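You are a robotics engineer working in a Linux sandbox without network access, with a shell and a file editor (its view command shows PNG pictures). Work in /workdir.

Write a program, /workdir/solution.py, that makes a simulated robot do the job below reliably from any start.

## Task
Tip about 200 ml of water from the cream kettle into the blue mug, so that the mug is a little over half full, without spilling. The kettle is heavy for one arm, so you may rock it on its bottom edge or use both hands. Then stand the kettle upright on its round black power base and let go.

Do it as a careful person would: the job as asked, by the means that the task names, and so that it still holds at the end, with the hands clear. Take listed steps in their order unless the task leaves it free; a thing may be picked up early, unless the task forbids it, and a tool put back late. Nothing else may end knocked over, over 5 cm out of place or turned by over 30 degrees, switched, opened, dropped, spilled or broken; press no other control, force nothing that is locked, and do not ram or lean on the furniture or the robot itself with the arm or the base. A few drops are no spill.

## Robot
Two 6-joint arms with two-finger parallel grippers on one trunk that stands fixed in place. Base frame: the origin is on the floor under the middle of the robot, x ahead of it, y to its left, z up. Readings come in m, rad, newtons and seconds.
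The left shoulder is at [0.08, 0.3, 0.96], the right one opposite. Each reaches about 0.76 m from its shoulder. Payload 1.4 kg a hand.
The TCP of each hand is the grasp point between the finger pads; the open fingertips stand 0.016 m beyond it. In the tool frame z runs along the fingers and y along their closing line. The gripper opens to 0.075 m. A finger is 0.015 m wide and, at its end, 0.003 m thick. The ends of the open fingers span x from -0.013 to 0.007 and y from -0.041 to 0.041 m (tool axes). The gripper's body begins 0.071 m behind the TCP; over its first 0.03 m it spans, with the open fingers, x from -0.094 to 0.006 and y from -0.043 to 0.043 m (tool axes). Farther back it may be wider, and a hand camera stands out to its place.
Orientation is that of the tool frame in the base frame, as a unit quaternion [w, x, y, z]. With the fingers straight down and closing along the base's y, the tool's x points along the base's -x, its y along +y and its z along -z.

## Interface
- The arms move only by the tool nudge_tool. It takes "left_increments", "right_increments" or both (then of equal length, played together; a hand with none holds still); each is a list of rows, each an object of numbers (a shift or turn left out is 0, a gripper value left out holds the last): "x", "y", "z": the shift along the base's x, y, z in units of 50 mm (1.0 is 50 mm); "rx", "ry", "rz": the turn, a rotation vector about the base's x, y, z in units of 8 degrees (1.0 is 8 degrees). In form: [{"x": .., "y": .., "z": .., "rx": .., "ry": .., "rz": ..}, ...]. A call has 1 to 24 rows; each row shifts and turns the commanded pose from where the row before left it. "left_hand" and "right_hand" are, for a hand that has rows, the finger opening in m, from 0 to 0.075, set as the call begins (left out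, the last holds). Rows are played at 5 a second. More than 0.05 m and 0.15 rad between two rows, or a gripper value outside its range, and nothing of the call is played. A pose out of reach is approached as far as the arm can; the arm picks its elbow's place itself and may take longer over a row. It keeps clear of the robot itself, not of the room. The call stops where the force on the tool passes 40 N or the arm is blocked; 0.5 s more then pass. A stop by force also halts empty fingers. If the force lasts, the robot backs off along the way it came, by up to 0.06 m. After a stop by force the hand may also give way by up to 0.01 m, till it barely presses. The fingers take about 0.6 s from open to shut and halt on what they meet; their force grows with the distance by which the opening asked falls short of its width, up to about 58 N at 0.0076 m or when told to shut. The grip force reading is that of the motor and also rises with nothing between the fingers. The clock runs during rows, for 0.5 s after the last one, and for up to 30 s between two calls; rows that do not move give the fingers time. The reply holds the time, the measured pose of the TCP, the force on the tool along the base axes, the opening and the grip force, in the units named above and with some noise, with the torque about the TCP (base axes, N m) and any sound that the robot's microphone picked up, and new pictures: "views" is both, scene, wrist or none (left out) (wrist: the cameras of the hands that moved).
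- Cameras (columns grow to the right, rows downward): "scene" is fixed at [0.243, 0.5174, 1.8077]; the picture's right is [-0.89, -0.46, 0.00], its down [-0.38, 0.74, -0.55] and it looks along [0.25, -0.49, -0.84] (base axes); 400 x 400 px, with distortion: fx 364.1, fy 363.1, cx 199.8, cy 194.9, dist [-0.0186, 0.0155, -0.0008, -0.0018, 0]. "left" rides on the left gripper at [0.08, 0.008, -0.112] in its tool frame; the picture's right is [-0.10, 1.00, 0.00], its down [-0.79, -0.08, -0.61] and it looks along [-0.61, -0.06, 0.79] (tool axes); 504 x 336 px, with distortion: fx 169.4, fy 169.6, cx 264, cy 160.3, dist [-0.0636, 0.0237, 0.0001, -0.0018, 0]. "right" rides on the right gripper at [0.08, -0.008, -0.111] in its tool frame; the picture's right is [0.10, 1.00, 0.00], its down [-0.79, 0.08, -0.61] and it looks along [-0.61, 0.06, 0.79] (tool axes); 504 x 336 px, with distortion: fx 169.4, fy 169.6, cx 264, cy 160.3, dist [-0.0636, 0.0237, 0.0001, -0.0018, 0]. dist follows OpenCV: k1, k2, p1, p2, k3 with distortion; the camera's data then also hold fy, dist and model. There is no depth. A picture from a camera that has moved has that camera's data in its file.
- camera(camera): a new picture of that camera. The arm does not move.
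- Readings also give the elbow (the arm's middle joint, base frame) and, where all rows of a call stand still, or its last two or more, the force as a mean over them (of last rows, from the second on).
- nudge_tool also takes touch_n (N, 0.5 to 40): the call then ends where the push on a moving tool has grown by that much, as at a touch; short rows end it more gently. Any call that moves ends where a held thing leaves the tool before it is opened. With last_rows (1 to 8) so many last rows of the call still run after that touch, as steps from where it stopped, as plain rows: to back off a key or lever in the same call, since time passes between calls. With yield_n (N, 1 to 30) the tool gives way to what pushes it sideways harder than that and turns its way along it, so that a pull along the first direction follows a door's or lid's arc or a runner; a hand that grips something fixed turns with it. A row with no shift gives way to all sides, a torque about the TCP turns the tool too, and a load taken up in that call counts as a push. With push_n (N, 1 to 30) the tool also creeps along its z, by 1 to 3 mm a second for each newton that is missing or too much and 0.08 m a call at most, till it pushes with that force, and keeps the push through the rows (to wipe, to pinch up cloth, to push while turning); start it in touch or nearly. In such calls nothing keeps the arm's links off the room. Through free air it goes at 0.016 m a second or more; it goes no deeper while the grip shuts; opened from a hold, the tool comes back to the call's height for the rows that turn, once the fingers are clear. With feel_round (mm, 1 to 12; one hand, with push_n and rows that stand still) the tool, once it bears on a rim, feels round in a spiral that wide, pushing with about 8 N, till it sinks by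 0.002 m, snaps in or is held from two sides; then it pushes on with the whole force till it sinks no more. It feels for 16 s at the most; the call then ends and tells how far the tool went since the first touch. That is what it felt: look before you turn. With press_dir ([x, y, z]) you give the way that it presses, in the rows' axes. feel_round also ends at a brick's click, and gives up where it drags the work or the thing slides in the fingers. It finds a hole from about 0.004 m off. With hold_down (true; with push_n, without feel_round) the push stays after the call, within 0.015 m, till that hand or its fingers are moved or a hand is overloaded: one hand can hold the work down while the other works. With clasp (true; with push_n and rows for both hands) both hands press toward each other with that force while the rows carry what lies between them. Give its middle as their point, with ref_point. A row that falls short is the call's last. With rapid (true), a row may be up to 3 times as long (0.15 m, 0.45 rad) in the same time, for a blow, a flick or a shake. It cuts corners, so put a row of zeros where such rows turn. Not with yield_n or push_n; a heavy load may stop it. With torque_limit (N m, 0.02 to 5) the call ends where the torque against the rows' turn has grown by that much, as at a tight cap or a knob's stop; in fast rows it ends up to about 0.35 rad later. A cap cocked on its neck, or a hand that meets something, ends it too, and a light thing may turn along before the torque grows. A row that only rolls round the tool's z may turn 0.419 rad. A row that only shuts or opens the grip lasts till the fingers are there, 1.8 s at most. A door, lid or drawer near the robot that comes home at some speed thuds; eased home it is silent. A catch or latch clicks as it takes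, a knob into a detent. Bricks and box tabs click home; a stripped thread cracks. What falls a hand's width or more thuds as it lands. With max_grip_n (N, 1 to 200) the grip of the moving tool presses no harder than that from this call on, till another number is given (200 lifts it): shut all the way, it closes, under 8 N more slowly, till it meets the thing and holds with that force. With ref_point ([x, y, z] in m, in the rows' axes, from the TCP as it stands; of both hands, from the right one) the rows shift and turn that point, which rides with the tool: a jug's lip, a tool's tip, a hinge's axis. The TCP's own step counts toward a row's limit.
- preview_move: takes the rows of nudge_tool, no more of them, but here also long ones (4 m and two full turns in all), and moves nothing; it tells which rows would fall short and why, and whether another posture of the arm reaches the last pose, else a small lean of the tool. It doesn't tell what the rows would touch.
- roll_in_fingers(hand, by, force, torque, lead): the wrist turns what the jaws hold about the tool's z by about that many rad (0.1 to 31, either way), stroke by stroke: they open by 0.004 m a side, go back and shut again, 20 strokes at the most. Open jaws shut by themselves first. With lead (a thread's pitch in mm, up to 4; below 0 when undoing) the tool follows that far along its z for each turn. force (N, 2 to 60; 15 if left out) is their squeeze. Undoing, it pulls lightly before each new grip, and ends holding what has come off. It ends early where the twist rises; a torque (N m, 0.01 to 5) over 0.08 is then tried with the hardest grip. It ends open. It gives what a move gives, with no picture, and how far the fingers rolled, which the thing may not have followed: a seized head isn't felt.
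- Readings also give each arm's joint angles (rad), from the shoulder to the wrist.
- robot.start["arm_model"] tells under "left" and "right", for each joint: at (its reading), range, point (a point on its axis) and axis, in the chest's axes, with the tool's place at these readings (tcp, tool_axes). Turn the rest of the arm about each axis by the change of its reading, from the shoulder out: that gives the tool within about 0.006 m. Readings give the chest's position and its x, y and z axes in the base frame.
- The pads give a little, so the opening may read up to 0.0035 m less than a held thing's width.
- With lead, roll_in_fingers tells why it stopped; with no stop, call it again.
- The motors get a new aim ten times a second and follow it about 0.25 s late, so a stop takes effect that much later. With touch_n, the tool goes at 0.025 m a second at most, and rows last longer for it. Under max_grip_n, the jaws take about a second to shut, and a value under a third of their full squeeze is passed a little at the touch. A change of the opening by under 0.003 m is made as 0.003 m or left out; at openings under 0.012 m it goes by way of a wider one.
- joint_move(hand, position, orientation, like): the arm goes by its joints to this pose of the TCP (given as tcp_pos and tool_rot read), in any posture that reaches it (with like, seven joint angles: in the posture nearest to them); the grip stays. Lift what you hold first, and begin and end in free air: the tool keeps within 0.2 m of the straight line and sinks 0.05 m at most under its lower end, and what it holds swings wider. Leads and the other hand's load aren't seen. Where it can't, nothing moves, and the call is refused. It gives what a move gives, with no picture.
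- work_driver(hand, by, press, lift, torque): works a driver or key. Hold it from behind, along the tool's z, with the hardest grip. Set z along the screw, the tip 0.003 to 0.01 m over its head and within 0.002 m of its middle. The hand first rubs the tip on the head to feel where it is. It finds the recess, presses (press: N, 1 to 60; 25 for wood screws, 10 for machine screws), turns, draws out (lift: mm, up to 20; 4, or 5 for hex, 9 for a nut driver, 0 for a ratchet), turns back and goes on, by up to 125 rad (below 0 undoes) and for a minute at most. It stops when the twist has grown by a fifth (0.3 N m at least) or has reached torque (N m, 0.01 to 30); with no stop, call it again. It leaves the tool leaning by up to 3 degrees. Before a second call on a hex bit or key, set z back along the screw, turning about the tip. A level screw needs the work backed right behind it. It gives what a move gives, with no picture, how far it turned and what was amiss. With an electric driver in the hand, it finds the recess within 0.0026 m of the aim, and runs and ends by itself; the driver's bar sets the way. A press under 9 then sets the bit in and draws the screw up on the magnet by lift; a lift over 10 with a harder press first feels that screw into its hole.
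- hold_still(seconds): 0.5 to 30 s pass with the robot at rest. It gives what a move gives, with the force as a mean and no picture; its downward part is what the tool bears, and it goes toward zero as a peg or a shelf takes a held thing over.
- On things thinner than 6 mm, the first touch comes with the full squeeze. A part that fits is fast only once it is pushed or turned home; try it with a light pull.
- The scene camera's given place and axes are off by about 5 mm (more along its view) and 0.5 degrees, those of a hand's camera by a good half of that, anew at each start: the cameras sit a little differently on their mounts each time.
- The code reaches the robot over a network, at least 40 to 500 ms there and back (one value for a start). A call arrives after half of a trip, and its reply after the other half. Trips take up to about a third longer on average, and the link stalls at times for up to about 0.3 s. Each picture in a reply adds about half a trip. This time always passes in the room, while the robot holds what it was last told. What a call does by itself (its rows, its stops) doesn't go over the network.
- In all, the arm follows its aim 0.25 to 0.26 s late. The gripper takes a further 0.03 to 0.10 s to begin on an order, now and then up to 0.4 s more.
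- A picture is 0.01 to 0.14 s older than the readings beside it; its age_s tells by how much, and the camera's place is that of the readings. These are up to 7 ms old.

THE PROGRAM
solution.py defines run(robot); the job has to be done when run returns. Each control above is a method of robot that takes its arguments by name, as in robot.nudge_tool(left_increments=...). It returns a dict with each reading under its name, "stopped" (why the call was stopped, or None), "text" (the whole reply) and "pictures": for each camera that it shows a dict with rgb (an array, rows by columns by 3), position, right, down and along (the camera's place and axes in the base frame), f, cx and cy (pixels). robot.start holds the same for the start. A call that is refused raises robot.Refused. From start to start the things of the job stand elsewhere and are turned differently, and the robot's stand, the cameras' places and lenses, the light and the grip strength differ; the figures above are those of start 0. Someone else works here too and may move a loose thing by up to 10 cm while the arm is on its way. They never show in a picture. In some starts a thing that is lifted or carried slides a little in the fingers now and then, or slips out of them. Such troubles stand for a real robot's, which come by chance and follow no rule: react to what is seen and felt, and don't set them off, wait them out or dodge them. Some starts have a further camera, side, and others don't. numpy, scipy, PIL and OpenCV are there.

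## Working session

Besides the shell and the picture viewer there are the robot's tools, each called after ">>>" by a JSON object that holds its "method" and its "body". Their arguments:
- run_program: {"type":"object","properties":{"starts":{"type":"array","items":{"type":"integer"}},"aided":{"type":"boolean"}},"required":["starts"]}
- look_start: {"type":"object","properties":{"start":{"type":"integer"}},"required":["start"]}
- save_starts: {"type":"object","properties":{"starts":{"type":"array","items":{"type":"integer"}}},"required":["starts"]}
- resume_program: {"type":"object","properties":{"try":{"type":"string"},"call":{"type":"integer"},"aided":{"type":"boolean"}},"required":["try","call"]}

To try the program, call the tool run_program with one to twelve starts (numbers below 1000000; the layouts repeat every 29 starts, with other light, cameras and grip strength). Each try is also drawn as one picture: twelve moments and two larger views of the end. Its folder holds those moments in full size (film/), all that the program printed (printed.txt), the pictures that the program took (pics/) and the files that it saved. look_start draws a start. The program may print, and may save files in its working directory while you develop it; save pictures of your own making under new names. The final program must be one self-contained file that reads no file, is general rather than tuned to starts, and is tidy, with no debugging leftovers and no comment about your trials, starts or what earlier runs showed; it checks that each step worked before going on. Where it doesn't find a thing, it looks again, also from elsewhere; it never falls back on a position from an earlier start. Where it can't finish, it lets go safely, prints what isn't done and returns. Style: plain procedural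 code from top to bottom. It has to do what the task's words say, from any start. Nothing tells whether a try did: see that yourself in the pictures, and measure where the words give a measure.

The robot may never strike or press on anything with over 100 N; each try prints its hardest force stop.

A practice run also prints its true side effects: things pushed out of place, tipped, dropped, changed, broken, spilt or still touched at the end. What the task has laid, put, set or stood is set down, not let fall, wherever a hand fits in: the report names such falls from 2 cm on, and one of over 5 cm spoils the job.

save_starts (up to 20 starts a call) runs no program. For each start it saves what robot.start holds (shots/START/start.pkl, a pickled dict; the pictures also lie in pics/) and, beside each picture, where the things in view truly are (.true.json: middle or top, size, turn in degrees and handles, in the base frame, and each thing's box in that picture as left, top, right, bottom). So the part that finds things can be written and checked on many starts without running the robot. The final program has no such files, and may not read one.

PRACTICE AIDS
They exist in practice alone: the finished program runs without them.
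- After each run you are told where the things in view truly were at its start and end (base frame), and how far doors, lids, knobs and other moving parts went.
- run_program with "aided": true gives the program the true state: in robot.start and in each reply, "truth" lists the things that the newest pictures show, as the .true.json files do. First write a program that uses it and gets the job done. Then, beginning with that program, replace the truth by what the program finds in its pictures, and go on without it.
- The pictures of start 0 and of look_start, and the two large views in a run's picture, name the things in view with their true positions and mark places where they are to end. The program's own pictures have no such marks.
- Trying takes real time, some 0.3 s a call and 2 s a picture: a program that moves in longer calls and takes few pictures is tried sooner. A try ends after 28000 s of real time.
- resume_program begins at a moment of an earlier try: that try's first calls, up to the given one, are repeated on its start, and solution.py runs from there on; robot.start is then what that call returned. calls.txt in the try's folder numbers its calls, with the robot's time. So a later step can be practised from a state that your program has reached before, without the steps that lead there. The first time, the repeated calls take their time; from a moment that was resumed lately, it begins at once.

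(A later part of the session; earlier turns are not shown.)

View /workdir/view/a.png

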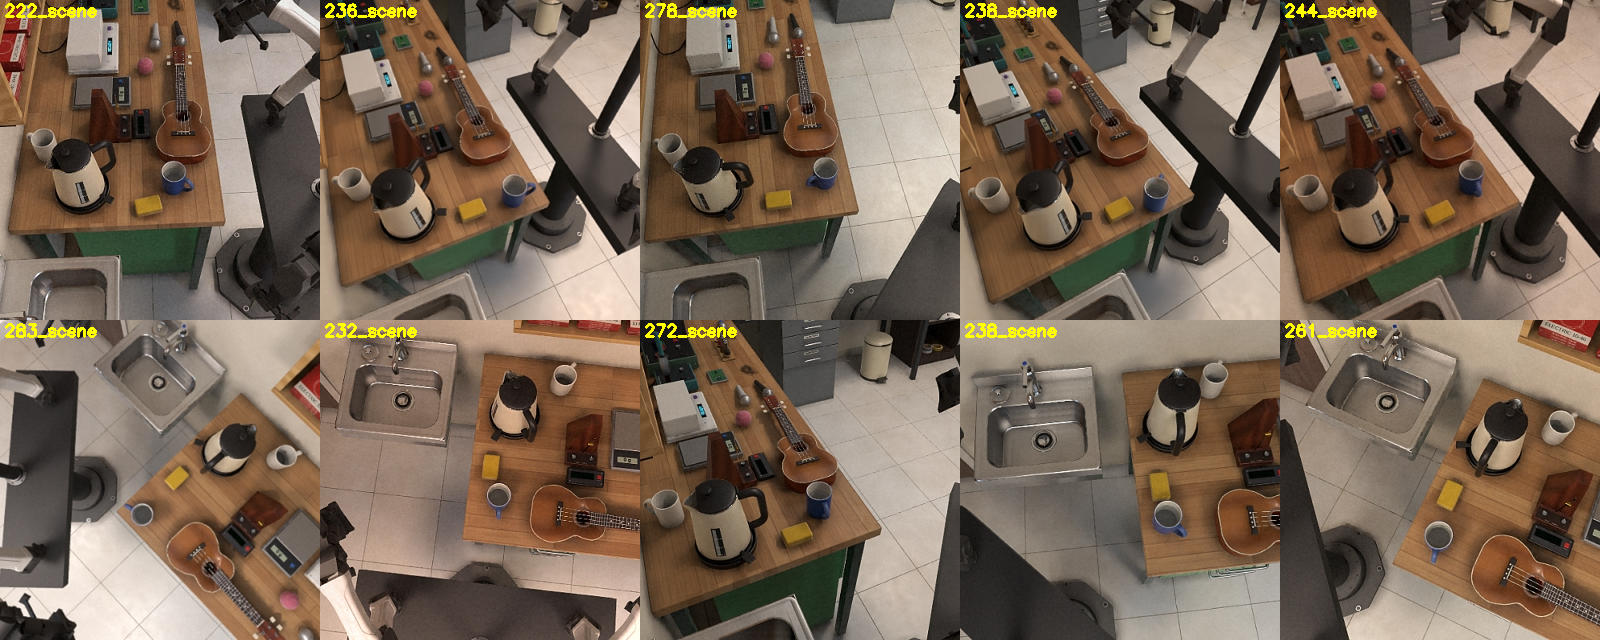

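>>> {"method": "run_program", "body": {"starts": [229,230,231,232,233,234,235,236,237,238,240,243]}}

```text
start 229: the program ran to its end; ended at 362 s after 210 calls; force stops 0; side effects: none; picture: runs/078_start229/film.png
truly, at the start (base frame, m): kettle middle [0.76, 0.037, 0.974], turned -90.0 degrees; mug middle [0.44, 0.1, 0.907], turned -173.0 degrees; kettle base middle [0.76, 0.068, 0.871], turned -90.0 degrees; ukulele g string middle [0.428, -0.278, 0.929], slid to -0.0 (shut 0.0, open 0.003); bench tuner power key middle [0.564, -0.246, 0.882], slid to -0.0 (shut 0.0, open 0.002); ukulele c string middle [0.417, -0.278, 0.929], slid to -0.0 (shut 0.0, open 0.003); ukulele e string middle [0.405, -0.277, 0.929], slid to -0.0 (shut 0.0, open 0.003); ukulele a string middle [0.394, -0.277, 0.929], slid to -0.0 (shut 0.0, open 0.003); bench tuner middle [0.56, -0.2, 0.87], turned -90.0 degrees; metronome tempo knob middle [0.622, -0.21, 0.896], turned to 135.0 degrees (shut 0.0, open 270.0); ukulele middle [0.41, -0.291, 0.894], turned 178.0 degrees; foam windscreen middle [0.54, -0.48, 0.889]; metronome run knob middle [0.622, -0.15, 0.896], turned to 0.0 degrees (shut 0.0, open 90.0); metronome rod middle [0.641, -0.18, 0.99], turned to -0.0 degrees (shut -30.0, open 30.0); parts scale middle [0.71, -0.36, 0.871], turned -90.0 degrees; metronome middle [0.678, -0.18, 0.965], turned -90.0 degrees
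truly, at the end (base frame, m): kettle middle [0.736, 0.048, 0.974], turned -141.0 degrees; mug middle [0.44, 0.1, 0.907], turned -173.0 degrees; kettle base middle [0.76, 0.068, 0.871], turned -90.0 degrees; ukulele a peg middle [0.362, -0.477, 0.898], turned to 0.0 degrees (shut -180.0, open 180.0); ukulele e peg middle [0.36, -0.513, 0.898], turned to 0.0 degrees (shut -180.0, open 180.0); ukulele g peg middle [0.446, -0.48, 0.898], turned to -0.0 degrees (shut -180.0, open 180.0); ukulele a string middle [0.394, -0.277, 0.929], slid to -0.0 (shut 0.0, open 0.003); ukulele c peg middle [0.445, -0.516, 0.898], turned to -0.0 degrees (shut -180.0, open 180.0); ukulele e string middle [0.405, -0.277, 0.929], slid to -0.0 (shut 0.0, open 0.003); ukulele c string middle [0.417, -0.278, 0.929], slid to -0.0 (shut 0.0, open 0.003); ukulele g string middle [0.428, -0.278, 0.929], slid to -0.0 (shut 0.0, open 0.003); hand microphone middle [0.39, -0.679, 0.884], turned 95.0 degrees; foam windscreen middle [0.54, -0.48, 0.889]; hand microphone middle [0.49, -0.669, 0.884], turned 88.0 degrees; ukulele middle [0.41, -0.291, 0.894], turned 178.0 degrees; bench tuner power key middle [0.564, -0.246, 0.882], slid to -0.0 (shut 0.0, open 0.002)
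truly, parts that move: ukulele g string slides from 0 (shut) to 3 (open) mm: -0 at the start, -0 to -0 on the way, -0 at the end; bench tuner power key slides from 0 (shut) to 2 (open) mm: -0 at the start, -0 to -0 on the way, -0 at the end; ukulele c string slides from 0 (shut) to 3 (open) mm: -0 at the start, -0 to -0 on the way, -0 at the end; ukulele e string slides from 0 (shut) to 3 (open) mm: -0 at the start, -0 to -0 on the way, -0 at the end; ukulele a string slides from 0 (shut) to 3 (open) mm: -0 at the start, -0 to -0 on the way, -0 at the end; metronome tempo knob turns from 0 (shut) to 270 (open) degrees: 135 at the start, 135 to 135 on the way, 135 at the end; metronome run knob turns from 0 (shut) to 90 (open) degrees: 0 at the start, 0 to 0 on the way, 0 at the end; metronome rod turns from -30 (shut) to 30 (open) degrees: -0 at the start, -0 to -0 on the way, -0 at the end
Done: the kettle is on its base, and the water is seen to stand 61 mm high in the mug.

start 230: the program ran to its end; ended at 438 s after 217 calls; force stops 0; side effects: none; picture: runs/078_start230/film.png
truly, at the start (base frame, m): kettle middle [0.76, -0.063, 0.974], turned -90.0 degrees; mug middle [0.4, 0.041, 0.907], turned 154.0 degrees; kettle base middle [0.76, -0.032, 0.871], turned -90.0 degrees; ukulele a string middle [0.394, -0.377, 0.929], slid to -0.0 (shut 0.0, open 0.003); ukulele e string middle [0.405, -0.377, 0.929], slid to -0.0 (shut 0.0, open 0.003); ukulele c string middle [0.417, -0.378, 0.929], slid to -0.0 (shut 0.0, open 0.003); ukulele g string middle [0.428, -0.378, 0.929], slid to -0.0 (shut 0.0, open 0.003); ukulele e peg middle [0.36, -0.613, 0.898], turned to 0.0 degrees (shut -180.0, open 180.0); ukulele g peg middle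 [0.446, -0.58, 0.898], turned to -0.0 degrees (shut -180.0, open 180.0); ukulele c peg middle [0.445, -0.616, 0.898], turned to -0.0 degrees (shut -180.0, open 180.0); ukulele middle [0.41, -0.391, 0.894], turned 178.0 degrees; foam windscreen middle [0.54, -0.58, 0.889]; hand microphone middle [0.39, -0.779, 0.884], turned 95.0 degrees; bench tuner power key middle [0.564, -0.346, 0.882], slid to -0.0 (shut 0.0, open 0.002); bench tuner middle [0.56, -0.3, 0.87], turned -90.0 degrees; cleaning sponge middle [0.56, 0.03, 0.875]
truly, at the end (base frame, m): kettle middle [0.737, -0.052, 0.974], turned -148.0 degrees; mug middle [0.4, 0.041, 0.907], turned 154.0 degrees; kettle base middle [0.762, -0.034, 0.871], turned -91.0 degrees; ukulele a string middle [0.394, -0.377, 0.929], slid to -0.0 (shut 0.0, open 0.003); ukulele e string middle [0.405, -0.377, 0.929], slid to -0.0 (shut 0.0, open 0.003); ukulele c string middle [0.417, -0.378, 0.929], slid to -0.0 (shut 0.0, open 0.003); ukulele g string middle [0.428, -0.378, 0.929], slid to -0.0 (shut 0.0, open 0.003); ukulele a peg middle [0.362, -0.577, 0.898], turned to 0.0 degrees (shut -180.0, open 180.0); ukulele e peg middle [0.36, -0.613, 0.898], turned to 0.0 degrees (shut -180.0, open 180.0); ukulele g peg middle [0.446, -0.58, 0.898], turned to -0.0 degrees (shut -180.0, open 180.0); ukulele c peg middle [0.445, -0.616, 0.898], turned to -0.0 degrees (shut -180.0, open 180.0); ukulele middle [0.41, -0.391, 0.894], turned 178.0 degrees; foam windscreen middle [0.54, -0.58, 0.889]; bench tuner power key middle [0.564, -0.346, 0.882], slid to -0.0 (shut 0.0, open 0.002); hand microphone middle [0.39, -0.779, 0.884], turned 95.0 degrees; bench tuner middle [0.56, -0.3, 0.87], turned -90.0 degrees
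truly, parts that move: ukulele a string slides from 0 (shut) to 3 (open) mm: -0 at the start, -0 to -0 on the way, -0 at the end; ukulele e string slides from 0 (shut) to 3 (open) mm: -0 at the start, -0 to -0 on the way, -0 at the end; ukulele c string slides from 0 (shut) to 3 (open) mm: -0 at the start, -0 to -0 on the way, -0 at the end; ukulele g string slides from 0 (shut) to 3 (open) mm: -0 at the start, -0 to -0 on the way, -0 at the end; ukulele e peg turns from -180 (shut) to 180 (open) degrees: 0 at the start, 0 to 0 on the way, 0 at the end; ukulele g peg turns from -180 (shut) to 180 (open) degrees: -0 at the start, -0 to -0 on the way, -0 at the end; ukulele c peg turns from -180 (shut) to 180 (open) degrees: -0 at the start, -0 to -0 on the way, -0 at the end; bench tuner power key slides from 0 (shut) to 2 (open) mm: -0 at the start, -0 to -0 on the way, -0 at the end
The left arm stopped in row 22 (left hand): the arm was blocked; the commanded pose is now th
Done: the kettle is on its base, and the water is seen to stand 62 mm high in the mug.

start 231: the program ran to its end; ended at 413 s after 257 calls; force stops 0; side effects: none; picture: runs/078_start231/film.png
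truly, at the start (base frame, m): kettle middle [0.794, 0.068, 0.974], turned -45.0 degrees; mug middle [0.476, -0.163, 0.907], turned -57.0 degrees; kettle base middle [0.772, 0.091, 0.871], turned -45.0 degrees; ukulele middle [0.779, -0.41, 0.894], turned -137.0 degrees; cleaning sponge middle [0.587, -0.007, 0.875]; plug middle [0.511, 0.61, 0.886], turned -45.0 degrees; tap head middle [0.585, 0.514, 1.009], turned to 0.0 degrees (shut 0.0, open 85.0); ukulele a string middle [0.757, -0.412, 0.929], slid to -0.0 (shut 0.0, open 0.003); ukulele e string middle [0.765, -0.404, 0.929], slid to -0.0 (shut 0.0, open 0.003); ukulele c string middle [0.774, -0.397, 0.929], slid to -0.0 (shut 0.0, open 0.003); ukulele g string middle [0.782, -0.389, 0.929], slid to -0.0 (shut 0.0, open 0.003); picks drawer middle [0.748, -0.242, 0.66], slid to 0.0 (shut 0.0, open 0.35); bench tuner middle [0.82, -0.24, 0.87], turned -45.0 degrees; kettle switch middle [0.743, -0.017, 0.898], turned to 0.0 degrees (shut 0.0, open 14.0)
truly, at the end (base frame, m): kettle middle [0.745, 0.073, 0.974], turned -139.0 degrees; mug middle [0.476, -0.163, 0.907], turned -57.0 degrees; kettle base middle [0.772, 0.09, 0.871], turned -45.0 degrees; tap head middle [0.585, 0.514, 1.009], turned to 0.0 degrees (shut 0.0, open 85.0); plug middle [0.511, 0.61, 0.886], turned -45.0 degrees
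truly, parts that move: tap head turns from 0 (shut) to 85 (open) degrees: 0 at the start, 0 to 0 on the way, 0 at the end; ukulele a string slides from 0 (shut) to 3 (open) mm: -0 at the start, -0 to -0 on the way, -0 at the end; ukulele e string slides from 0 (shut) to 3 (open) mm: -0 at the start, -0 to -0 on the way, -0 at the end; ukulele c string slides from 0 (shut) to 3 (open) mm: -0 at the start, -0 to -0 on the way, -0 at the end; ukulele g string slides from 0 (shut) to 3 (open) mm: -0 at the start, -0 to -0 on the way, -0 at the end; picks drawer slides from 0 (shut) to 350 (open) mm: 0 at the start, 0 to 0 on the way, 0 at the end; kettle switch turns from 0 (shut) to 14 (open) degrees: 0 at the start, 0 to 0 on the way, 0 at the end; room light switch rocker turns from -7 (shut) to 7 (open) degrees: 7 at the start, 7 to 7 on the way, 7 at the end
Done: the kettle is on its base, and the water is seen to stand 61 mm high in the mug.

start 232: the program ran to its end; ended at 532 s after 246 calls; force stops 0; side effects: kettle tipped; picture: runs/078_start232/film.png
truly, at the start (base frame, m): kettle middle [0.794, 0.139, 0.974], turned -45.0 degrees; mug middle [0.434, -0.067, 0.907], turned -178.0 degrees; kettle base middle [0.772, 0.161, 0.871], turned -45.0 degrees; ukulele middle [0.779, -0.339, 0.894], turned -137.0 degrees; cleaning sponge middle [0.587, 0.064, 0.875]; tap head middle [0.585, 0.585, 1.009], turned to 0.0 degrees (shut 0.0, open 85.0); ukulele a string middle [0.757, -0.342, 0.929], slid to -0.0 (shut 0.0, open 0.003); ukulele e string middle [0.765, -0.334, 0.929], slid to -0.0 (shut 0.0, open 0.003); ukulele c string middle [0.774, -0.326, 0.929], slid to -0.0 (shut 0.0, open 0.003); ukulele g string middle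 [0.782, -0.318, 0.929], slid to -0.0 (shut 0.0, open 0.003); plug middle [0.511, 0.68, 0.886], turned -45.0 degrees; kettle switch middle [0.743, 0.054, 0.898], turned to 0.0 degrees (shut 0.0, open 14.0); picks drawer middle [0.748, -0.171, 0.66], slid to 0.0 (shut 0.0, open 0.35); bench tuner middle [0.82, -0.17, 0.87], turned -45.0 degrees; kettle lid middle [0.775, 0.159, 1.075], turned to -0.0 degrees (shut 0.0, open 82.0)
truly, at the end (base frame, m): kettle middle [0.583, 0.205, 0.953], turned 143.0 degrees; mug middle [0.434, -0.067, 0.907], turned -178.0 degrees; kettle base middle [0.776, 0.172, 0.871], turned -32.0 degrees; kettle lid middle [0.544, 0.256, 1.035], turned to -0.0 degrees (shut 0.0, open 82.0); tap head middle [0.585, 0.585, 1.009], turned to 0.0 degrees (shut 0.0, open 85.0); plug middle [0.511, 0.68, 0.886], turned -45.0 degrees; room light switch rocker middle [0.414, 0.838, 1.243], turned to 7.0 degrees (shut -7.0, open 7.0)
truly, parts that move: tap head turns from 0 (shut) to 85 (open) degrees: 0 at the start, 0 to 0 on the way, 0 at the end; ukulele a string slides from 0 (shut) to 3 (open) mm: -0 at the start, -0 to -0 on the way, -0 at the end; ukulele e string slides from 0 (shut) to 3 (open) mm: -0 at the start, -0 to -0 on the way, -0 at the end; ukulele c string slides from 0 (shut) to 3 (open) mm: -0 at the start, -0 to -0 on the way, -0 at the end; ukulele g string slides from 0 (shut) to 3 (open) mm: -0 at the start, -0 to -0 on the way, -0 at the end; kettle switch turns from 0 (shut) to 14 (open) degrees: 0 at the start, 0 to 0 on the way, -0 at the end; picks drawer slides from 0 (shut) to 350 (open) mm: 0 at the start, 0 to 0 on the way, 0 at the end; kettle lid turns from 0 (shut) to 82 (open) degrees: -0 at the start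, -0 to 0.3 on the way, -0 at the end
Not done: the mug hasn't got its 200 ml of water.
Not done: the kettle wasn't seen to stand squarely on its base.

start 233: the program ran to its end; ended at 428 s after 210 calls; force stops 0; side effects: none; picture: runs/078_start233/film.png
truly, at the start (base frame, m): kettle middle [0.794, 0.068, 0.974], turned -45.0 degrees; mug middle [0.438, -0.121, 0.907], turned 21.0 degrees; kettle base middle [0.772, 0.091, 0.871], turned -45.0 degrees; ukulele middle [0.779, -0.41, 0.894], turned -137.0 degrees; cleaning sponge middle [0.587, -0.007, 0.875]; plug middle [0.511, 0.61, 0.886], turned -45.0 degrees; tap head middle [0.585, 0.514, 1.009], turned to 0.0 degrees (shut 0.0, open 85.0); ukulele a string middle [0.757, -0.412, 0.929], slid to -0.0 (shut 0.0, open 0.003); ukulele e string middle [0.765, -0.404, 0.929], slid to -0.0 (shut 0.0, open 0.003); ukulele c string middle [0.774, -0.397, 0.929], slid to -0.0 (shut 0.0, open 0.003); ukulele g string middle [0.782, -0.389, 0.929], slid to -0.0 (shut 0.0, open 0.003); picks drawer middle [0.748, -0.242, 0.66], slid to 0.0 (shut 0.0, open 0.35); bench tuner middle [0.82, -0.24, 0.87], turned -45.0 degrees; kettle switch middle [0.743, -0.017, 0.898], turned to 0.0 degrees (shut 0.0, open 14.0)
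truly, at the end (base frame, m): kettle middle [0.755, 0.068, 0.974], turned -140.0 degrees; mug middle [0.438, -0.121, 0.907], turned 21.0 degrees; kettle base middle [0.774, 0.089, 0.871], turned -44.0 degrees; tap head middle [0.585, 0.514, 1.009], turned to 0.0 degrees (shut 0.0, open 85.0); plug middle [0.511, 0.61, 0.886], turned -45.0 degrees; room light switch rocker middle [0.414, 0.768, 1.243], turned to 7.0 degrees (shut -7.0, open 7.0)
truly, parts that move: tap head turns from 0 (shut) to 85 (open) degrees: 0 at the start, 0 to 0 on the way, 0 at the end; ukulele a string slides from 0 (shut) to 3 (open) mm: -0 at the start, -0 to -0 on the way, -0 at the end; ukulele e string slides from 0 (shut) to 3 (open) mm: -0 at the start, -0 to -0 on the way, -0 at the end; ukulele c string slides from 0 (shut) to 3 (open) mm: -0 at the start, -0 to -0 on the way, -0 at the end; ukulele g string slides from 0 (shut) to 3 (open) mm: -0 at the start, -0 to -0 on the way, -0 at the end; picks drawer slides from 0 (shut) to 350 (open) mm: 0 at the start, 0 to 0 on the way, 0 at the end; kettle switch turns from 0 (shut) to 14 (open) degrees: 0 at the start, 0 to 0 on the way, 0 at the end; room light switch rocker turns from -7 (shut) to 7 (open) degrees: 7 at the start, 7 to 7 on the way, 7 at the end
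The left arm stopped in row 24 (left hand): the arm was blocked; the commanded pose is now th
Done: the kettle is on its base, and the water is seen to stand 61 mm high in the mug.

start 234: the program ran to its end; ended at 382 s after 219 calls; force stops 0; side effects: none; picture: runs/078_start234/film.png
truly, at the start (base frame, m): kettle middle [0.794, 0.068, 0.974], turned -45.0 degrees; mug middle [0.451, -0.103, 0.907], turned 45.0 degrees; kettle base middle [0.772, 0.091, 0.871], turned -45.0 degrees; ukulele middle [0.779, -0.41, 0.894], turned -137.0 degrees; cleaning sponge middle [0.587, -0.007, 0.875]; plug middle [0.511, 0.61, 0.886], turned -45.0 degrees; ukulele a string middle [0.757, -0.412, 0.929], slid to -0.0 (shut 0.0, open 0.003); ukulele e string middle [0.765, -0.404, 0.929], slid to -0.0 (shut 0.0, open 0.003); ukulele c string middle [0.774, -0.397, 0.929], slid to -0.0 (shut 0.0, open 0.003); ukulele g string middle [0.782, -0.389, 0.929], slid to -0.0 (shut 0.0, open 0.003); picks drawer middle [0.748, -0.242, 0.66], slid to 0.0 (shut 0.0, open 0.35); bench tuner middle [0.82, -0.24, 0.87], turned -45.0 degrees; kettle switch middle [0.743, -0.017, 0.898], turned to 0.0 degrees (shut 0.0, open 14.0)
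truly, at the end (base frame, m): kettle middle [0.751, 0.073, 0.974], turned -144.0 degrees; mug middle [0.451, -0.103, 0.907], turned 45.0 degrees; kettle base middle [0.773, 0.09, 0.871], turned -45.0 degrees
truly, parts that move: ukulele a string slides from 0 (shut) to 3 (open) mm: -0 at the start, -0 to -0 on the way, -0 at the end; ukulele e string slides from 0 (shut) to 3 (open) mm: -0 at the start, -0 to -0 on the way, -0 at the end; ukulele c string slides from 0 (shut) to 3 (open) mm: -0 at the start, -0 to -0 on the way, -0 at the end; ukulele g string slides from 0 (shut) to 3 (open) mm: -0 at the start, -0 to -0 on the way, -0 at the end; picks drawer slides from 0 (shut) to 350 (open) mm: 0 at the start, 0 to 0 on the way, 0 at the end; kettle switch turns from 0 (shut) to 14 (open) degrees: 0 at the start, 0 to 0 on the way, 0 at the end; tap head turns from 0 (shut) to 85 (open) degrees: 0 at the start, 0 to 0 on the way, 0 at the end; kettle lid turns from 0 (shut) to 82 (open) degrees: -0 at the start, -0 to 0.4 on the way, -0 at the end
Done: the kettle is on its base, and the water is seen to stand 60 mm high in the mug.

start 235: the program ran to its end; ended at 523 s after 255 calls; force stops 0; side effects: none; picture: runs/078_start235/film.png
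truly, at the start (base frame, m): kettle middle [0.794, 0.068, 0.974], turned -45.0 degrees; mug middle [0.413, -0.136, 0.907], turned 41.0 degrees; kettle base middle [0.772, 0.091, 0.871], turned -45.0 degrees; ukulele middle [0.779, -0.41, 0.894], turned -137.0 degrees; cleaning sponge middle [0.587, -0.007, 0.875]; plug middle [0.511, 0.61, 0.886], turned -45.0 degrees; tap head middle [0.585, 0.514, 1.009], turned to 0.0 degrees (shut 0.0, open 85.0); ukulele a string middle [0.757, -0.412, 0.929], slid to -0.0 (shut 0.0, open 0.003); ukulele e string middle [0.765, -0.404, 0.929], slid to -0.0 (shut 0.0, open 0.003); ukulele c string middle [0.774, -0.397, 0.929], slid to -0.0 (shut 0.0, open 0.003); ukulele g string middle [0.782, -0.389, 0.929], slid to -0.0 (shut 0.0, open 0.003); picks drawer middle [0.748, -0.242, 0.66], slid to 0.0 (shut 0.0, open 0.35); bench tuner middle [0.82, -0.24, 0.87], turned -45.0 degrees; kettle switch middle [0.743, -0.017, 0.898], turned to 0.0 degrees (shut 0.0, open 14.0)
truly, at the end (base frame, m): kettle middle [0.751, 0.074, 0.974], turned -140.0 degrees; mug middle [0.413, -0.136, 0.907], turned 41.0 degrees; kettle base middle [0.772, 0.09, 0.871], turned -45.0 degrees; tap head middle [0.585, 0.514, 1.009], turned to 0.0 degrees (shut 0.0, open 85.0); room light switch rocker middle [0.414, 0.768, 1.243], turned to 7.0 degrees (shut -7.0, open 7.0); plug middle [0.511, 0.61, 0.886], turned -45.0 degrees
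truly, parts that move: tap head turns from 0 (shut) to 85 (open) degrees: 0 at the start, 0 to 0 on the way, 0 at the end; ukulele a string slides from 0 (shut) to 3 (open) mm: -0 at the start, -0 to -0 on the way, -0 at the end; ukulele e string slides from 0 (shut) to 3 (open) mm: -0 at the start, -0 to -0 on the way, -0 at the end; ukulele c string slides from 0 (shut) to 3 (open) mm: -0 at the start, -0 to -0 on the way, -0 at the end; ukulele g string slides from 0 (shut) to 3 (open) mm: -0 at the start, -0 to -0 on the way, -0 at the end; picks drawer slides from 0 (shut) to 350 (open) mm: 0 at the start, 0 to 0 on the way, 0 at the end; kettle switch turns from 0 (shut) to 14 (open) degrees: 0 at the start, 0 to 0 on the way, 0 at the end; room light switch rocker turns from -7 (shut) to 7 (open) degrees: 7 at the start, 7 to 7 on the way, 7 at the end
Done: the kettle is on its base, and the water is seen to stand 60 mm high in the mug.

start 236: the program ran to its end; ended at 451 s after 264 calls; force stops 0; side effects: none; picture: runs/078_start236/film.png
truly, at the start (base frame, m): kettle middle [0.794, 0.068, 0.974], turned -45.0 degrees; mug middle [0.499, -0.091, 0.907], turned -96.0 degrees; kettle base middle [0.772, 0.091, 0.871], turned -45.0 degrees; ukulele middle [0.779, -0.41, 0.894], turned -137.0 degrees; cleaning sponge middle [0.587, -0.007, 0.875]; plug middle [0.511, 0.61, 0.886], turned -45.0 degrees; tap head middle [0.585, 0.514, 1.009], turned to 0.0 degrees (shut 0.0, open 85.0); ukulele a string middle [0.757, -0.412, 0.929], slid to -0.0 (shut 0.0, open 0.003); ukulele e string middle [0.765, -0.404, 0.929], slid to -0.0 (shut 0.0, open 0.003); ukulele c string middle [0.774, -0.397, 0.929], slid to -0.0 (shut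 0.0, open 0.003); ukulele g string middle [0.782, -0.389, 0.929], slid to -0.0 (shut 0.0, open 0.003); picks drawer middle [0.748, -0.242, 0.66], slid to 0.0 (shut 0.0, open 0.35); bench tuner middle [0.82, -0.24, 0.87], turned -45.0 degrees; kettle switch middle [0.743, -0.017, 0.898], turned to 0.0 degrees (shut 0.0, open 14.0)
truly, at the end (base frame, m): kettle middle [0.749, 0.074, 0.974], turned -139.0 degrees; mug middle [0.499, -0.091, 0.907], turned -96.0 degrees; kettle base middle [0.772, 0.09, 0.871], turned -45.0 degrees; tap head middle [0.585, 0.514, 1.009], turned to 0.0 degrees (shut 0.0, open 85.0); room light switch rocker middle [0.414, 0.768, 1.243], turned to 7.0 degrees (shut -7.0, open 7.0); plug middle [0.511, 0.61, 0.886], turned -45.0 degrees
truly, parts that move: tap head turns from 0 (shut) to 85 (open) degrees: 0 at the start, 0 to 0 on the way, 0 at the end; ukulele a string slides from 0 (shut) to 3 (open) mm: -0 at the start, -0 to -0 on the way, -0 at the end; ukulele e string slides from 0 (shut) to 3 (open) mm: -0 at the start, -0 to -0 on the way, -0 at the end; ukulele c string slides from 0 (shut) to 3 (open) mm: -0 at the start, -0 to -0 on the way, -0 at the end; ukulele g string slides from 0 (shut) to 3 (open) mm: -0 at the start, -0 to -0 on the way, -0 at the end; picks drawer slides from 0 (shut) to 350 (open) mm: 0 at the start, 0 to 0 on the way, 0 at the end; kettle switch turns from 0 (shut) to 14 (open) degrees: 0 at the start, 0 to 0 on the way, 0 at the end; room light switch rocker turns from -7 (shut) to 7 (open) degrees: 7 at the start, 7 to 7 on the way, 7 at the end
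Done: the kettle is on its base, and the water is seen to stand 61 mm high in the mug.

start 237: the program ran to its end; ended at 521 s after 284 calls; force stops 0; side effects: none; picture: runs/078_start237/film.png
truly, at the start (base frame, m): kettle middle [0.794, 0.068, 0.974], turned -45.0 degrees; mug middle [0.503, -0.1, 0.907], turned 101.0 degrees; kettle base middle [0.772, 0.091, 0.871], turned -45.0 degrees; ukulele middle [0.779, -0.41, 0.894], turned -137.0 degrees; cleaning sponge middle [0.587, -0.007, 0.875]; plug middle [0.511, 0.61, 0.886], turned -45.0 degrees; ukulele a string middle [0.757, -0.412, 0.929], slid to -0.0 (shut 0.0, open 0.003); ukulele e string middle [0.765, -0.404, 0.929], slid to -0.0 (shut 0.0, open 0.003); ukulele c string middle [0.774, -0.397, 0.929], slid to -0.0 (shut 0.0, open 0.003); ukulele g string middle [0.782, -0.389, 0.929], slid to -0.0 (shut 0.0, open 0.003); picks drawer middle [0.748, -0.242, 0.66], slid to 0.0 (shut 0.0, open 0.35); bench tuner middle [0.82, -0.24, 0.87], turned -45.0 degrees
truly, at the end (base frame, m): kettle middle [0.764, 0.079, 0.974], turned -139.0 degrees; mug middle [0.503, -0.1, 0.907], turned 101.0 degrees; kettle base middle [0.785, 0.095, 0.871], turned -52.0 degrees
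truly, parts that move: ukulele a string slides from 0 (shut) to 3 (open) mm: -0 at the start, -0 to -0 on the way, -0 at the end; ukulele e string slides from 0 (shut) to 3 (open) mm: -0 at the start, -0 to -0 on the way, -0 at the end; ukulele c string slides from 0 (shut) to 3 (open) mm: -0 at the start, -0 to -0 on the way, -0 at the end; ukulele g string slides from 0 (shut) to 3 (open) mm: -0 at the start, -0 to -0 on the way, -0 at the end; picks drawer slides from 0 (shut) to 350 (open) mm: 0 at the start, 0 to 0 on the way, 0 at the end; tap head turns from 0 (shut) to 85 (open) degrees: 0 at the start, 0 to 0 on the way, 0 at the end; kettle switch turns from 0 (shut) to 14 (open) degrees: 0 at the start, 0 to 0 on the way, 0 at the end; kettle lid turns from 0 (shut) to 82 (open) degrees: -0 at the start, -0 to 0.4 on the way, -0 at the end
Done: the kettle is on its base, and the water is seen to stand 61 mm high in the mug.

start 238: the program ran to its end; ended at 300 s after 163 calls; force stops 0; side effects: none; picture: runs/078_start238/film.png
truly, at the start (base frame, m): kettle middle [0.76, 0.087, 0.974], turned -90.0 degrees; mug middle [0.382, 0.188, 0.907], turned 48.0 degrees; kettle base middle [0.76, 0.118, 0.871], turned -90.0 degrees; ukulele a string middle [0.394, -0.227, 0.929], slid to -0.0 (shut 0.0, open 0.003); ukulele e string middle [0.405, -0.227, 0.929], slid to -0.0 (shut 0.0, open 0.003); ukulele c string middle [0.417, -0.228, 0.929], slid to -0.0 (shut 0.0, open 0.003); ukulele a peg middle [0.362, -0.427, 0.898], turned to 0.0 degrees (shut -180.0, open 180.0); ukulele g string middle [0.428, -0.228, 0.929], slid to -0.0 (shut 0.0, open 0.003); ukulele e peg middle [0.36, -0.463, 0.898], turned to 0.0 degrees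 (shut -180.0, open 180.0); cleaning sponge middle [0.56, 0.18, 0.875]; ukulele middle [0.41, -0.241, 0.894], turned 178.0 degrees; foam windscreen middle [0.54, -0.43, 0.889]; bench tuner middle [0.56, -0.15, 0.87], turned -90.0 degrees; hand microphone middle [0.39, -0.629, 0.884], turned 95.0 degrees; metronome tempo knob middle [0.622, -0.16, 0.896], turned to 135.0 degrees (shut 0.0, open 270.0); kettle switch middle [0.663, 0.063, 0.898], turned to 0.0 degrees (shut 0.0, open 14.0)
truly, at the end (base frame, m): kettle middle [0.74, 0.099, 0.974], turned -138.0 degrees; mug middle [0.382, 0.188, 0.907], turned 48.0 degrees; kettle base middle [0.76, 0.118, 0.871], turned -90.0 degrees; ukulele e peg middle [0.36, -0.463, 0.898], turned to 0.0 degrees (shut -180.0, open 180.0); ukulele a peg middle [0.362, -0.427, 0.898], turned to 0.0 degrees (shut -180.0, open 180.0); ukulele c peg middle [0.445, -0.466, 0.898], turned to -0.0 degrees (shut -180.0, open 180.0); ukulele g peg middle [0.446, -0.43, 0.898], turned to -0.0 degrees (shut -180.0, open 180.0); hand microphone middle [0.39, -0.629, 0.884], turned 95.0 degrees; ukulele a string middle [0.394, -0.227, 0.929], slid to -0.0 (shut 0.0, open 0.003); ukulele e string middle [0.405, -0.227, 0.929], slid to -0.0 (shut 0.0, open 0.003); ukulele c string middle [0.417, -0.228, 0.929], slid to -0.0 (shut 0.0, open 0.003); ukulele g string middle [0.428, -0.228, 0.929], slid to -0.0 (shut 0.0, open 0.003); hand microphone middle [0.49, -0.619, 0.884], turned 88.0 degrees; foam windscreen middle [0.54, -0.43, 0.889]; ukulele middle [0.41, -0.241, 0.894], turned 178.0 degrees
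truly, parts that move: ukulele a string slides from 0 (shut) to 3 (open) mm: -0 at the start, -0 to -0 on the way, -0 at the end; ukulele e string slides from 0 (shut) to 3 (open) mm: -0 at the start, -0 to -0 on the way, -0 at the end; ukulele c string slides from 0 (shut) to 3 (open) mm: -0 at the start, -0 to -0 on the way, -0 at the end; ukulele a peg turns from -180 (shut) to 180 (open) degrees: 0 at the start, 0 to 0 on the way, 0 at the end; ukulele g string slides from 0 (shut) to 3 (open) mm: -0 at the start, -0 to -0 on the way, -0 at the end; ukulele e peg turns from -180 (shut) to 180 (open) degrees: 0 at the start, 0 to 0 on the way, 0 at the end; metronome tempo knob turns from 0 (shut) to 270 (open) degrees: 135 at the start, 135 to 135 on the way, 135 at the end; kettle switch turns from 0 (shut) to 14 (open) degrees: 0 at the start, 0 to 0 on the way, 0 at the end
Done: the kettle is on its base, and the water is seen to stand 62 mm high in the mug.

start 240: the program ran to its end; ended at 445 s after 221 calls; force stops 0; side effects: none; picture: runs/078_start240/film.png
truly, at the start (base frame, m): kettle middle [0.794, 0.139, 0.974], turned -45.0 degrees; mug middle [0.452, -0.105, 0.907], turned -144.0 degrees; kettle base middle [0.772, 0.161, 0.871], turned -45.0 degrees; ukulele middle [0.779, -0.339, 0.894], turned -137.0 degrees; cleaning sponge middle [0.587, 0.064, 0.875]; tap head middle [0.585, 0.585, 1.009], turned to 0.0 degrees (shut 0.0, open 85.0); ukulele a string middle [0.757, -0.342, 0.929], slid to -0.0 (shut 0.0, open 0.003); ukulele e string middle [0.765, -0.334, 0.929], slid to -0.0 (shut 0.0, open 0.003); ukulele c string middle [0.774, -0.326, 0.929], slid to -0.0 (shut 0.0, open 0.003); ukulele g string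 middle [0.782, -0.318, 0.929], slid to -0.0 (shut 0.0, open 0.003); plug middle [0.511, 0.68, 0.886], turned -45.0 degrees; kettle switch middle [0.743, 0.054, 0.898], turned to 0.0 degrees (shut 0.0, open 14.0); picks drawer middle [0.748, -0.171, 0.66], slid to 0.0 (shut 0.0, open 0.35); bench tuner middle [0.82, -0.17, 0.87], turned -45.0 degrees; kettle lid middle [0.775, 0.159, 1.075], turned to -0.0 degrees (shut 0.0, open 82.0)
truly, at the end (base frame, m): kettle middle [0.748, 0.138, 0.974], turned -138.0 degrees; mug middle [0.452, -0.105, 0.907], turned -144.0 degrees; kettle base middle [0.772, 0.161, 0.871], turned -45.0 degrees; tap head middle [0.585, 0.585, 1.009], turned to 0.0 degrees (shut 0.0, open 85.0)
truly, parts that move: tap head turns from 0 (shut) to 85 (open) degrees: 0 at the start, 0 to 0 on the way, 0 at the end; ukulele a string slides from 0 (shut) to 3 (open) mm: -0 at the start, -0 to -0 on the way, -0 at the end; ukulele e string slides from 0 (shut) to 3 (open) mm: -0 at the start, -0 to -0 on the way, -0 at the end; ukulele c string slides from 0 (shut) to 3 (open) mm: -0 at the start, -0 to -0 on the way, -0 at the end; ukulele g string slides from 0 (shut) to 3 (open) mm: -0 at the start, -0 to -0 on the way, -0 at the end; kettle switch turns from 0 (shut) to 14 (open) degrees: 0 at the start, 0 to 0 on the way, 0 at the end; picks drawer slides from 0 (shut) to 350 (open) mm: 0 at the start, 0 to 0 on the way, 0 at the end; kettle lid turns from 0 (shut) to 82 (open) degrees: -0 at the start, -0 to 0.2 on the way, -0 at the end
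Done: the kettle is on its base, and the water is seen to stand 62 mm high in the mug.

start 243: the program ran to its end; ended at 459 s after 213 calls; force stops 0; side effects: none; picture: runs/078_start243/film.png
truly, at the start (base frame, m): kettle middle [0.81, 0.087, 0.974], turned -90.0 degrees; mug middle [0.41, 0.196, 0.907], turned -120.0 degrees; kettle base middle [0.81, 0.118, 0.871], turned -90.0 degrees; ukulele a string middle [0.444, -0.227, 0.929], slid to -0.0 (shut 0.0, open 0.003); cleaning sponge middle [0.61, 0.18, 0.875]; ukulele a peg middle [0.412, -0.427, 0.898], turned to 0.0 degrees (shut -180.0, open 180.0); ukulele e string middle [0.455, -0.227, 0.929], slid to -0.0 (shut 0.0, open 0.003); ukulele c string middle [0.467, -0.228, 0.929], slid to -0.0 (shut 0.0, open 0.003); ukulele g string middle [0.478, -0.228, 0.929], slid to -0.0 (shut 0.0, open 0.003); ukulele e peg middle [0.41, -0.463, 0.898], turned to 0.0 degrees (shut -180.0, open 180.0); ukulele middle [0.46, -0.241, 0.894], turned 178.0 degrees; foam windscreen middle [0.59, -0.43, 0.889]; kettle switch middle [0.713, 0.063, 0.898], turned to 0.0 degrees (shut 0.0, open 14.0); bench tuner power key middle [0.614, -0.196, 0.882], slid to -0.0 (shut 0.0, open 0.002); bench tuner middle [0.61, -0.15, 0.87], turned -90.0 degrees; hand microphone middle [0.44, -0.629, 0.884], turned 95.0 degrees
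truly, at the end (base frame, m): kettle middle [0.784, 0.089, 0.974], turned -138.0 degrees; mug middle [0.41, 0.196, 0.907], turned -120.0 degrees; kettle base middle [0.804, 0.112, 0.871], turned -96.0 degrees; ukulele e peg middle [0.41, -0.463, 0.898], turned to 0.0 degrees (shut -180.0, open 180.0); ukulele a peg middle [0.412, -0.427, 0.898], turned to 0.0 degrees (shut -180.0, open 180.0); hand microphone middle [0.44, -0.629, 0.884], turned 95.0 degrees; ukulele a string middle [0.444, -0.227, 0.929], slid to -0.0 (shut 0.0, open 0.003); ukulele e string middle [0.455, -0.227, 0.929], slid to -0.0 (shut 0.0, open 0.003); ukulele c string middle [0.467, -0.228, 0.929], slid to -0.0 (shut 0.0, open 0.003); ukulele g string middle [0.478, -0.228, 0.929], slid to -0.0 (shut 0.0, open 0.003); hand microphone middle [0.54, -0.619, 0.884], turned 88.0 degrees; foam windscreen middle [0.59, -0.43, 0.889]
truly, parts that move: ukulele a string slides from 0 (shut) to 3 (open) mm: -0 at the start, -0 to -0 on the way, -0 at the end; ukulele a peg turns from -180 (shut) to 180 (open) degrees: 0 at the start, 0 to 0 on the way, 0 at the end; ukulele e string slides from 0 (shut) to 3 (open) mm: -0 at the start, -0 to -0 on the way, -0 at the end; ukulele c string slides from 0 (shut) to 3 (open) mm: -0 at the start, -0 to -0 on the way, -0 at the end; ukulele g string slides from 0 (shut) to 3 (open) mm: -0 at the start, -0 to -0 on the way, -0 at the end; ukulele e peg turns from -180 (shut) to 180 (open) degrees: 0 at the start, 0 to 0 on the way, 0 at the end; kettle switch turns from 0 (shut) to 14 (open) degrees: 0 at the start, 0 to 0 on the way, 0 at the end; bench tuner power key slides from 0 (shut) to 2 (open) mm: -0 at the start, -0 to -0 on the way, -0 at the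 end
Done: the kettle is on its base, and the water is seen to stand 63 mm high in the mug.
```

View /workdir/runs/078_start232/film.png

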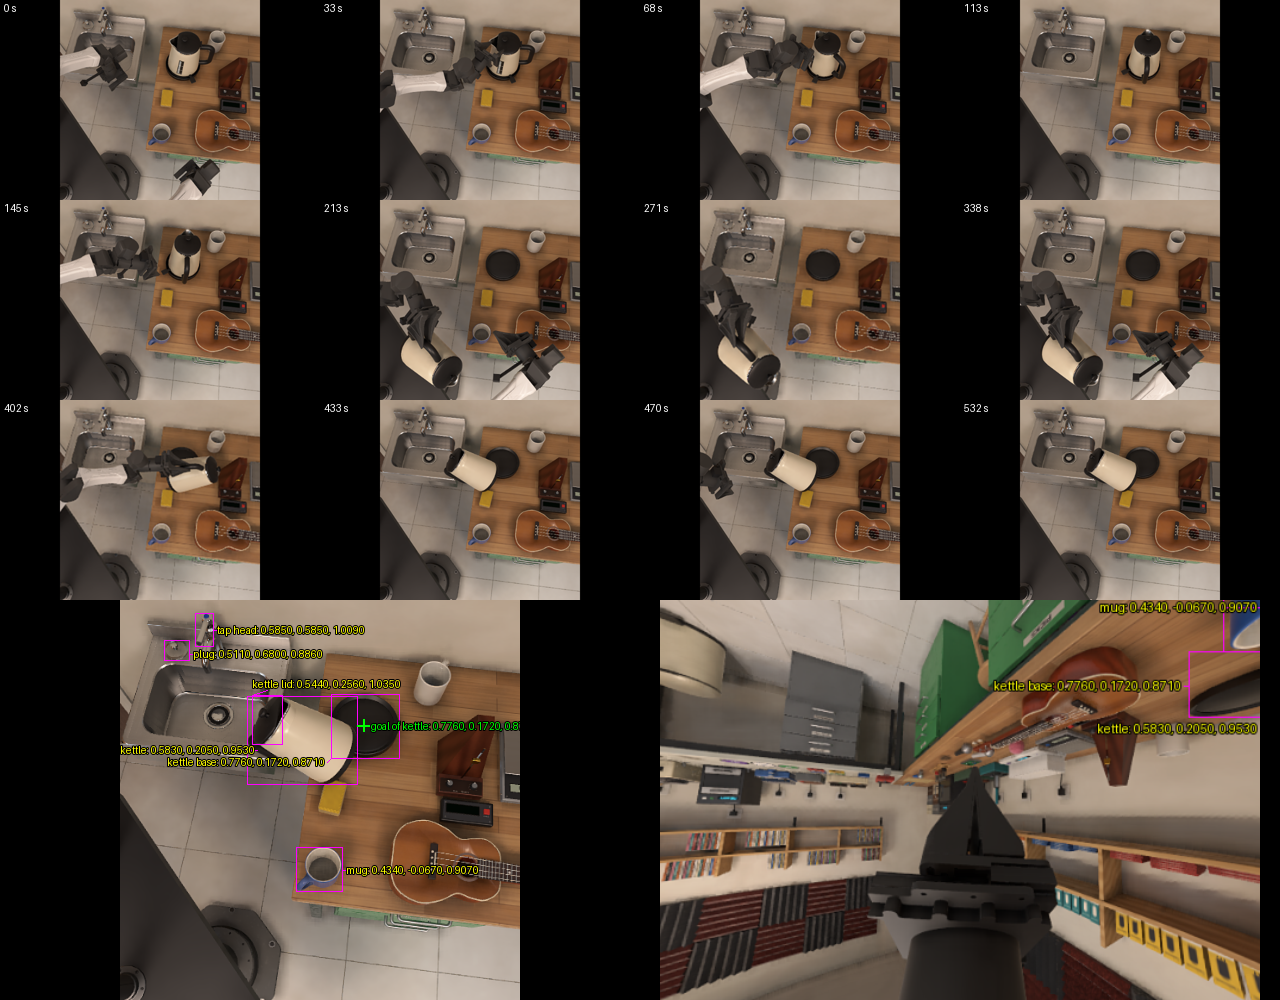

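```bash
cd /workdir && cat runs/078_start232/printed.txt; cut -c1-170 runs/078_start232/calls.txt | sed -n 60,250p; ls runs/078_start232/pics/*.png | xargs -n1 basename | tr '\n' ' '
```

```text
Not done: the mug hasn't got its 200 ml of water.
Not done: the kettle wasn't seen to stand squarely on its base.
60 140.6 s nudge_tool
61 140.9 s camera
62 141.8 s camera
63 144.9 s nudge_tool
64 145.2 s camera
65 145.9 s camera
66 150.6 s nudge_tool
67 152.9 s nudge_tool
68 153.2 s camera
69 157.3 s nudge_tool
70 159.5 s nudge_tool
71 159.8 s camera
72 164.4 s nudge_tool
73 164.7 s camera
74 176.7 s nudge_tool
75 177.0 s camera
76 185.7 s nudge_tool
77 186.8 s joint_move
78 188.0 s joint_move
79 189.0 s joint_move
80 190.0 s joint_move
81 191.0 s joint_move
82 192.1 s joint_move
83 193.1 s joint_move
84 194.1 s joint_move
85 195.2 s joint_move
86 196.3 s joint_move
87 197.5 s joint_move
88 197.8 s camera
89 207.3 s nudge_tool
90 207.6 s camera
91 208.0 s camera
92 208.4 s camera
93 211.2 s joint_move
94 212.2 s joint_move
95 212.5 s camera
96 213.0 s camera
97 213.4 s camera
98 217.6 s joint_move
99 217.8 s camera
100 218.3 s camera
101 218.8 s camera
102 222.5 s joint_move
103 223.6 s joint_move
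104 224.6 s joint_move
105 225.7 s joint_move
106 225.9 s camera
107 226.3 s camera
108 226.8 s camera
109 227.3 s camera
110 233.8 s nudge_tool
111 234.8 s joint_move
112 235.2 s camera
113 245.2 s nudge_tool
114 245.5 s camera
115 245.9 s camera
116 246.4 s camera
117 248.6 s joint_move
118 249.6 s joint_move
119 249.8 s camera
120 250.4 s camera
121 250.9 s camera
122 253.8 s joint_move
123 254.1 s camera
124 254.6 s camera
125 255.1 s camera
126 259.3 s joint_move
127 260.4 s joint_move
128 261.4 s joint_move
129 262.5 s joint_move
130 262.8 s camera
131 263.2 s camera
132 263.6 s camera
133 264.2 s camera
134 271.3 s nudge_tool
135 272.3 s joint_move
136 272.6 s camera
137 284.6 s nudge_tool
138 284.9 s camera
139 285.3 s camera
140 285.8 s camera
141 288.5 s joint_move
142 289.5 s joint_move
143 289.8 s camera
144 290.3 s camera
145 290.8 s camera
146 295.0 s joint_move
147 295.4 s camera
148 295.8 s camera
149 296.4 s camera
150 300.6 s joint_move
151 301.7 s joint_move
152 302.7 s joint_move
153 303.7 s joint_move
154 304.0 s camera
155 304.4 s camera
156 304.9 s camera
157 305.4 s camera
158 312.3 s nudge_tool
159 313.3 s joint_move
160 313.5 s camera
161 326.6 s nudge_tool
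162 326.8 s camera
163 327.3 s camera
164 327.7 s camera
165 330.8 s joint_move
166 331.8 s joint_move
167 332.1 s camera
168 332.6 s camera
169 333.0 s camera
170 337.1 s joint_move
171 337.4 s camera
172 337.8 s camera
173 338.2 s camera
174 341.1 s joint_move
175 342.2 s joint_move
176 343.2 s joint_move
177 344.2 s joint_move
178 344.5 s camera
179 345.0 s camera
180 345.4 s camera
181 346.0 s camera
182 352.8 s nudge_tool
183 354.2 s nudge_tool
184 354.4 s camera
185 361.2 s camera
186 362.6 s joint_move
187 363.6 s joint_move
188 364.6 s joint_move
189 365.6 s joint_move
190 366.7 s joint_move
191 367.7 s joint_move
192 368.7 s joint_move
193 369.7 s joint_move
194 370.7 s joint_move
195 371.8 s joint_move
196 372.9 s joint_move
197 373.9 s joint_move
198 374.2 s camera
199 380.0 s camera
200 381.4 s joint_move
201 386.4 s nudge_tool
202 386.7 s camera
203 398.6 s nudge_tool
204 401.8 s nudge_tool
205 402.1 s camera
206 403.1 s camera
207 405.8 s nudge_tool
208 407.8 s nudge_tool
209 410.8 s nudge_tool
210 413.0 s nudge_tool
211 418.6 s nudge_tool
212 420.2 s nudge_tool
213 420.5 s camera
214 421.6 s camera
215 426.0 s nudge_tool
216 426.3 s camera
217 427.5 s camera
218 427.9 s camera
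219 432.8 s nudge_tool
220 433.2 s camera
221 436.6 s camera
222 444.0 s nudge_tool
223 444.2 s camera
224 447.1 s camera
225 451.5 s camera
226 455.4 s nudge_tool
227 455.7 s camera
228 458.7 s camera
229 462.9 s camera
230 469.3 s nudge_tool
231 469.6 s camera
232 472.6 s camera
233 478.1 s camera
234 488.8 s nudge_tool
235 489.1 s camera
236 492.6 s camera
237 497.2 s camera
238 501.6 s nudge_tool
239 501.9 s camera
240 504.5 s camera
241 509.1 s camera
242 516.8 s nudge_tool
243 517.1 s camera
244 520.2 s camera
245 524.9 s camera
246 532.0 s nudge_tool
000_left.png 000_right.png 000_scene.png 000_side.png 005_left.png 010_right.png 011_scene.png 014_scene.png 015_left.png 017_scene.png 018_left.png 022_scene.png 037_scene.png 038_left.png 040_scene.png 041_left.png 045_scene.png 060_scene.png 061_left.png 063_scene.png 066_scene.png 067_side.png 068_right.png 070_scene.png 071_side.png 072_right.png 076_scene.png 077_left.png 079_scene.png 080_left.png 084_scene.png 087_left.png 090_left.png 093_left.png 108_left.png 110_scene.png 111_side.png 112_right.png 115_right.png 116_side.png 117_scene.png 119_right.png 120_side.png 121_scene.png 126_right.png 127_right.png 128_right.png 129_right.png 133_left.png 135_scene.png 136_side.png 137_right.png 140_right.png 141_side.png 142_scene.png 144_right.png 145_side.png 146_scene.png 151_right.png 152_right.png 153_right.png 154_right.png 158_left.png 160_scene.png 161_side.png 162_right.png 165_right.png 166_side.png 167_scene.png 169_right.png 170_side.png 171_scene.png 176_right.png 177_right.png 178_right.png 179_right.png 183_left.png 185_scene.png 186_side.png 187_right.png 190_right.png 191_side.png 192_scene.png 194_right.png 195_side.png 196_scene.png 201_right.png 202_right.png 203_right.png 204_right.png 207_left.png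 208_scene.png 221_left.png 222_scene.png 225_left.png 229_scene.png 230_side.png 237_scene.png 238_side.png 240_scene.png 241_side.png 242_left.png 244_scene.png 245_side.png 247_scene.png 248_side.png 249_left.png 251_scene.png 252_side.png 253_right.png 255_scene.png 256_side.png 257_left.png 259_scene.png 260_side.png 261_right.png 263_scene.png 264_side.png 265_left.png 267_scene.png 268_side.png 269_right.png 
```

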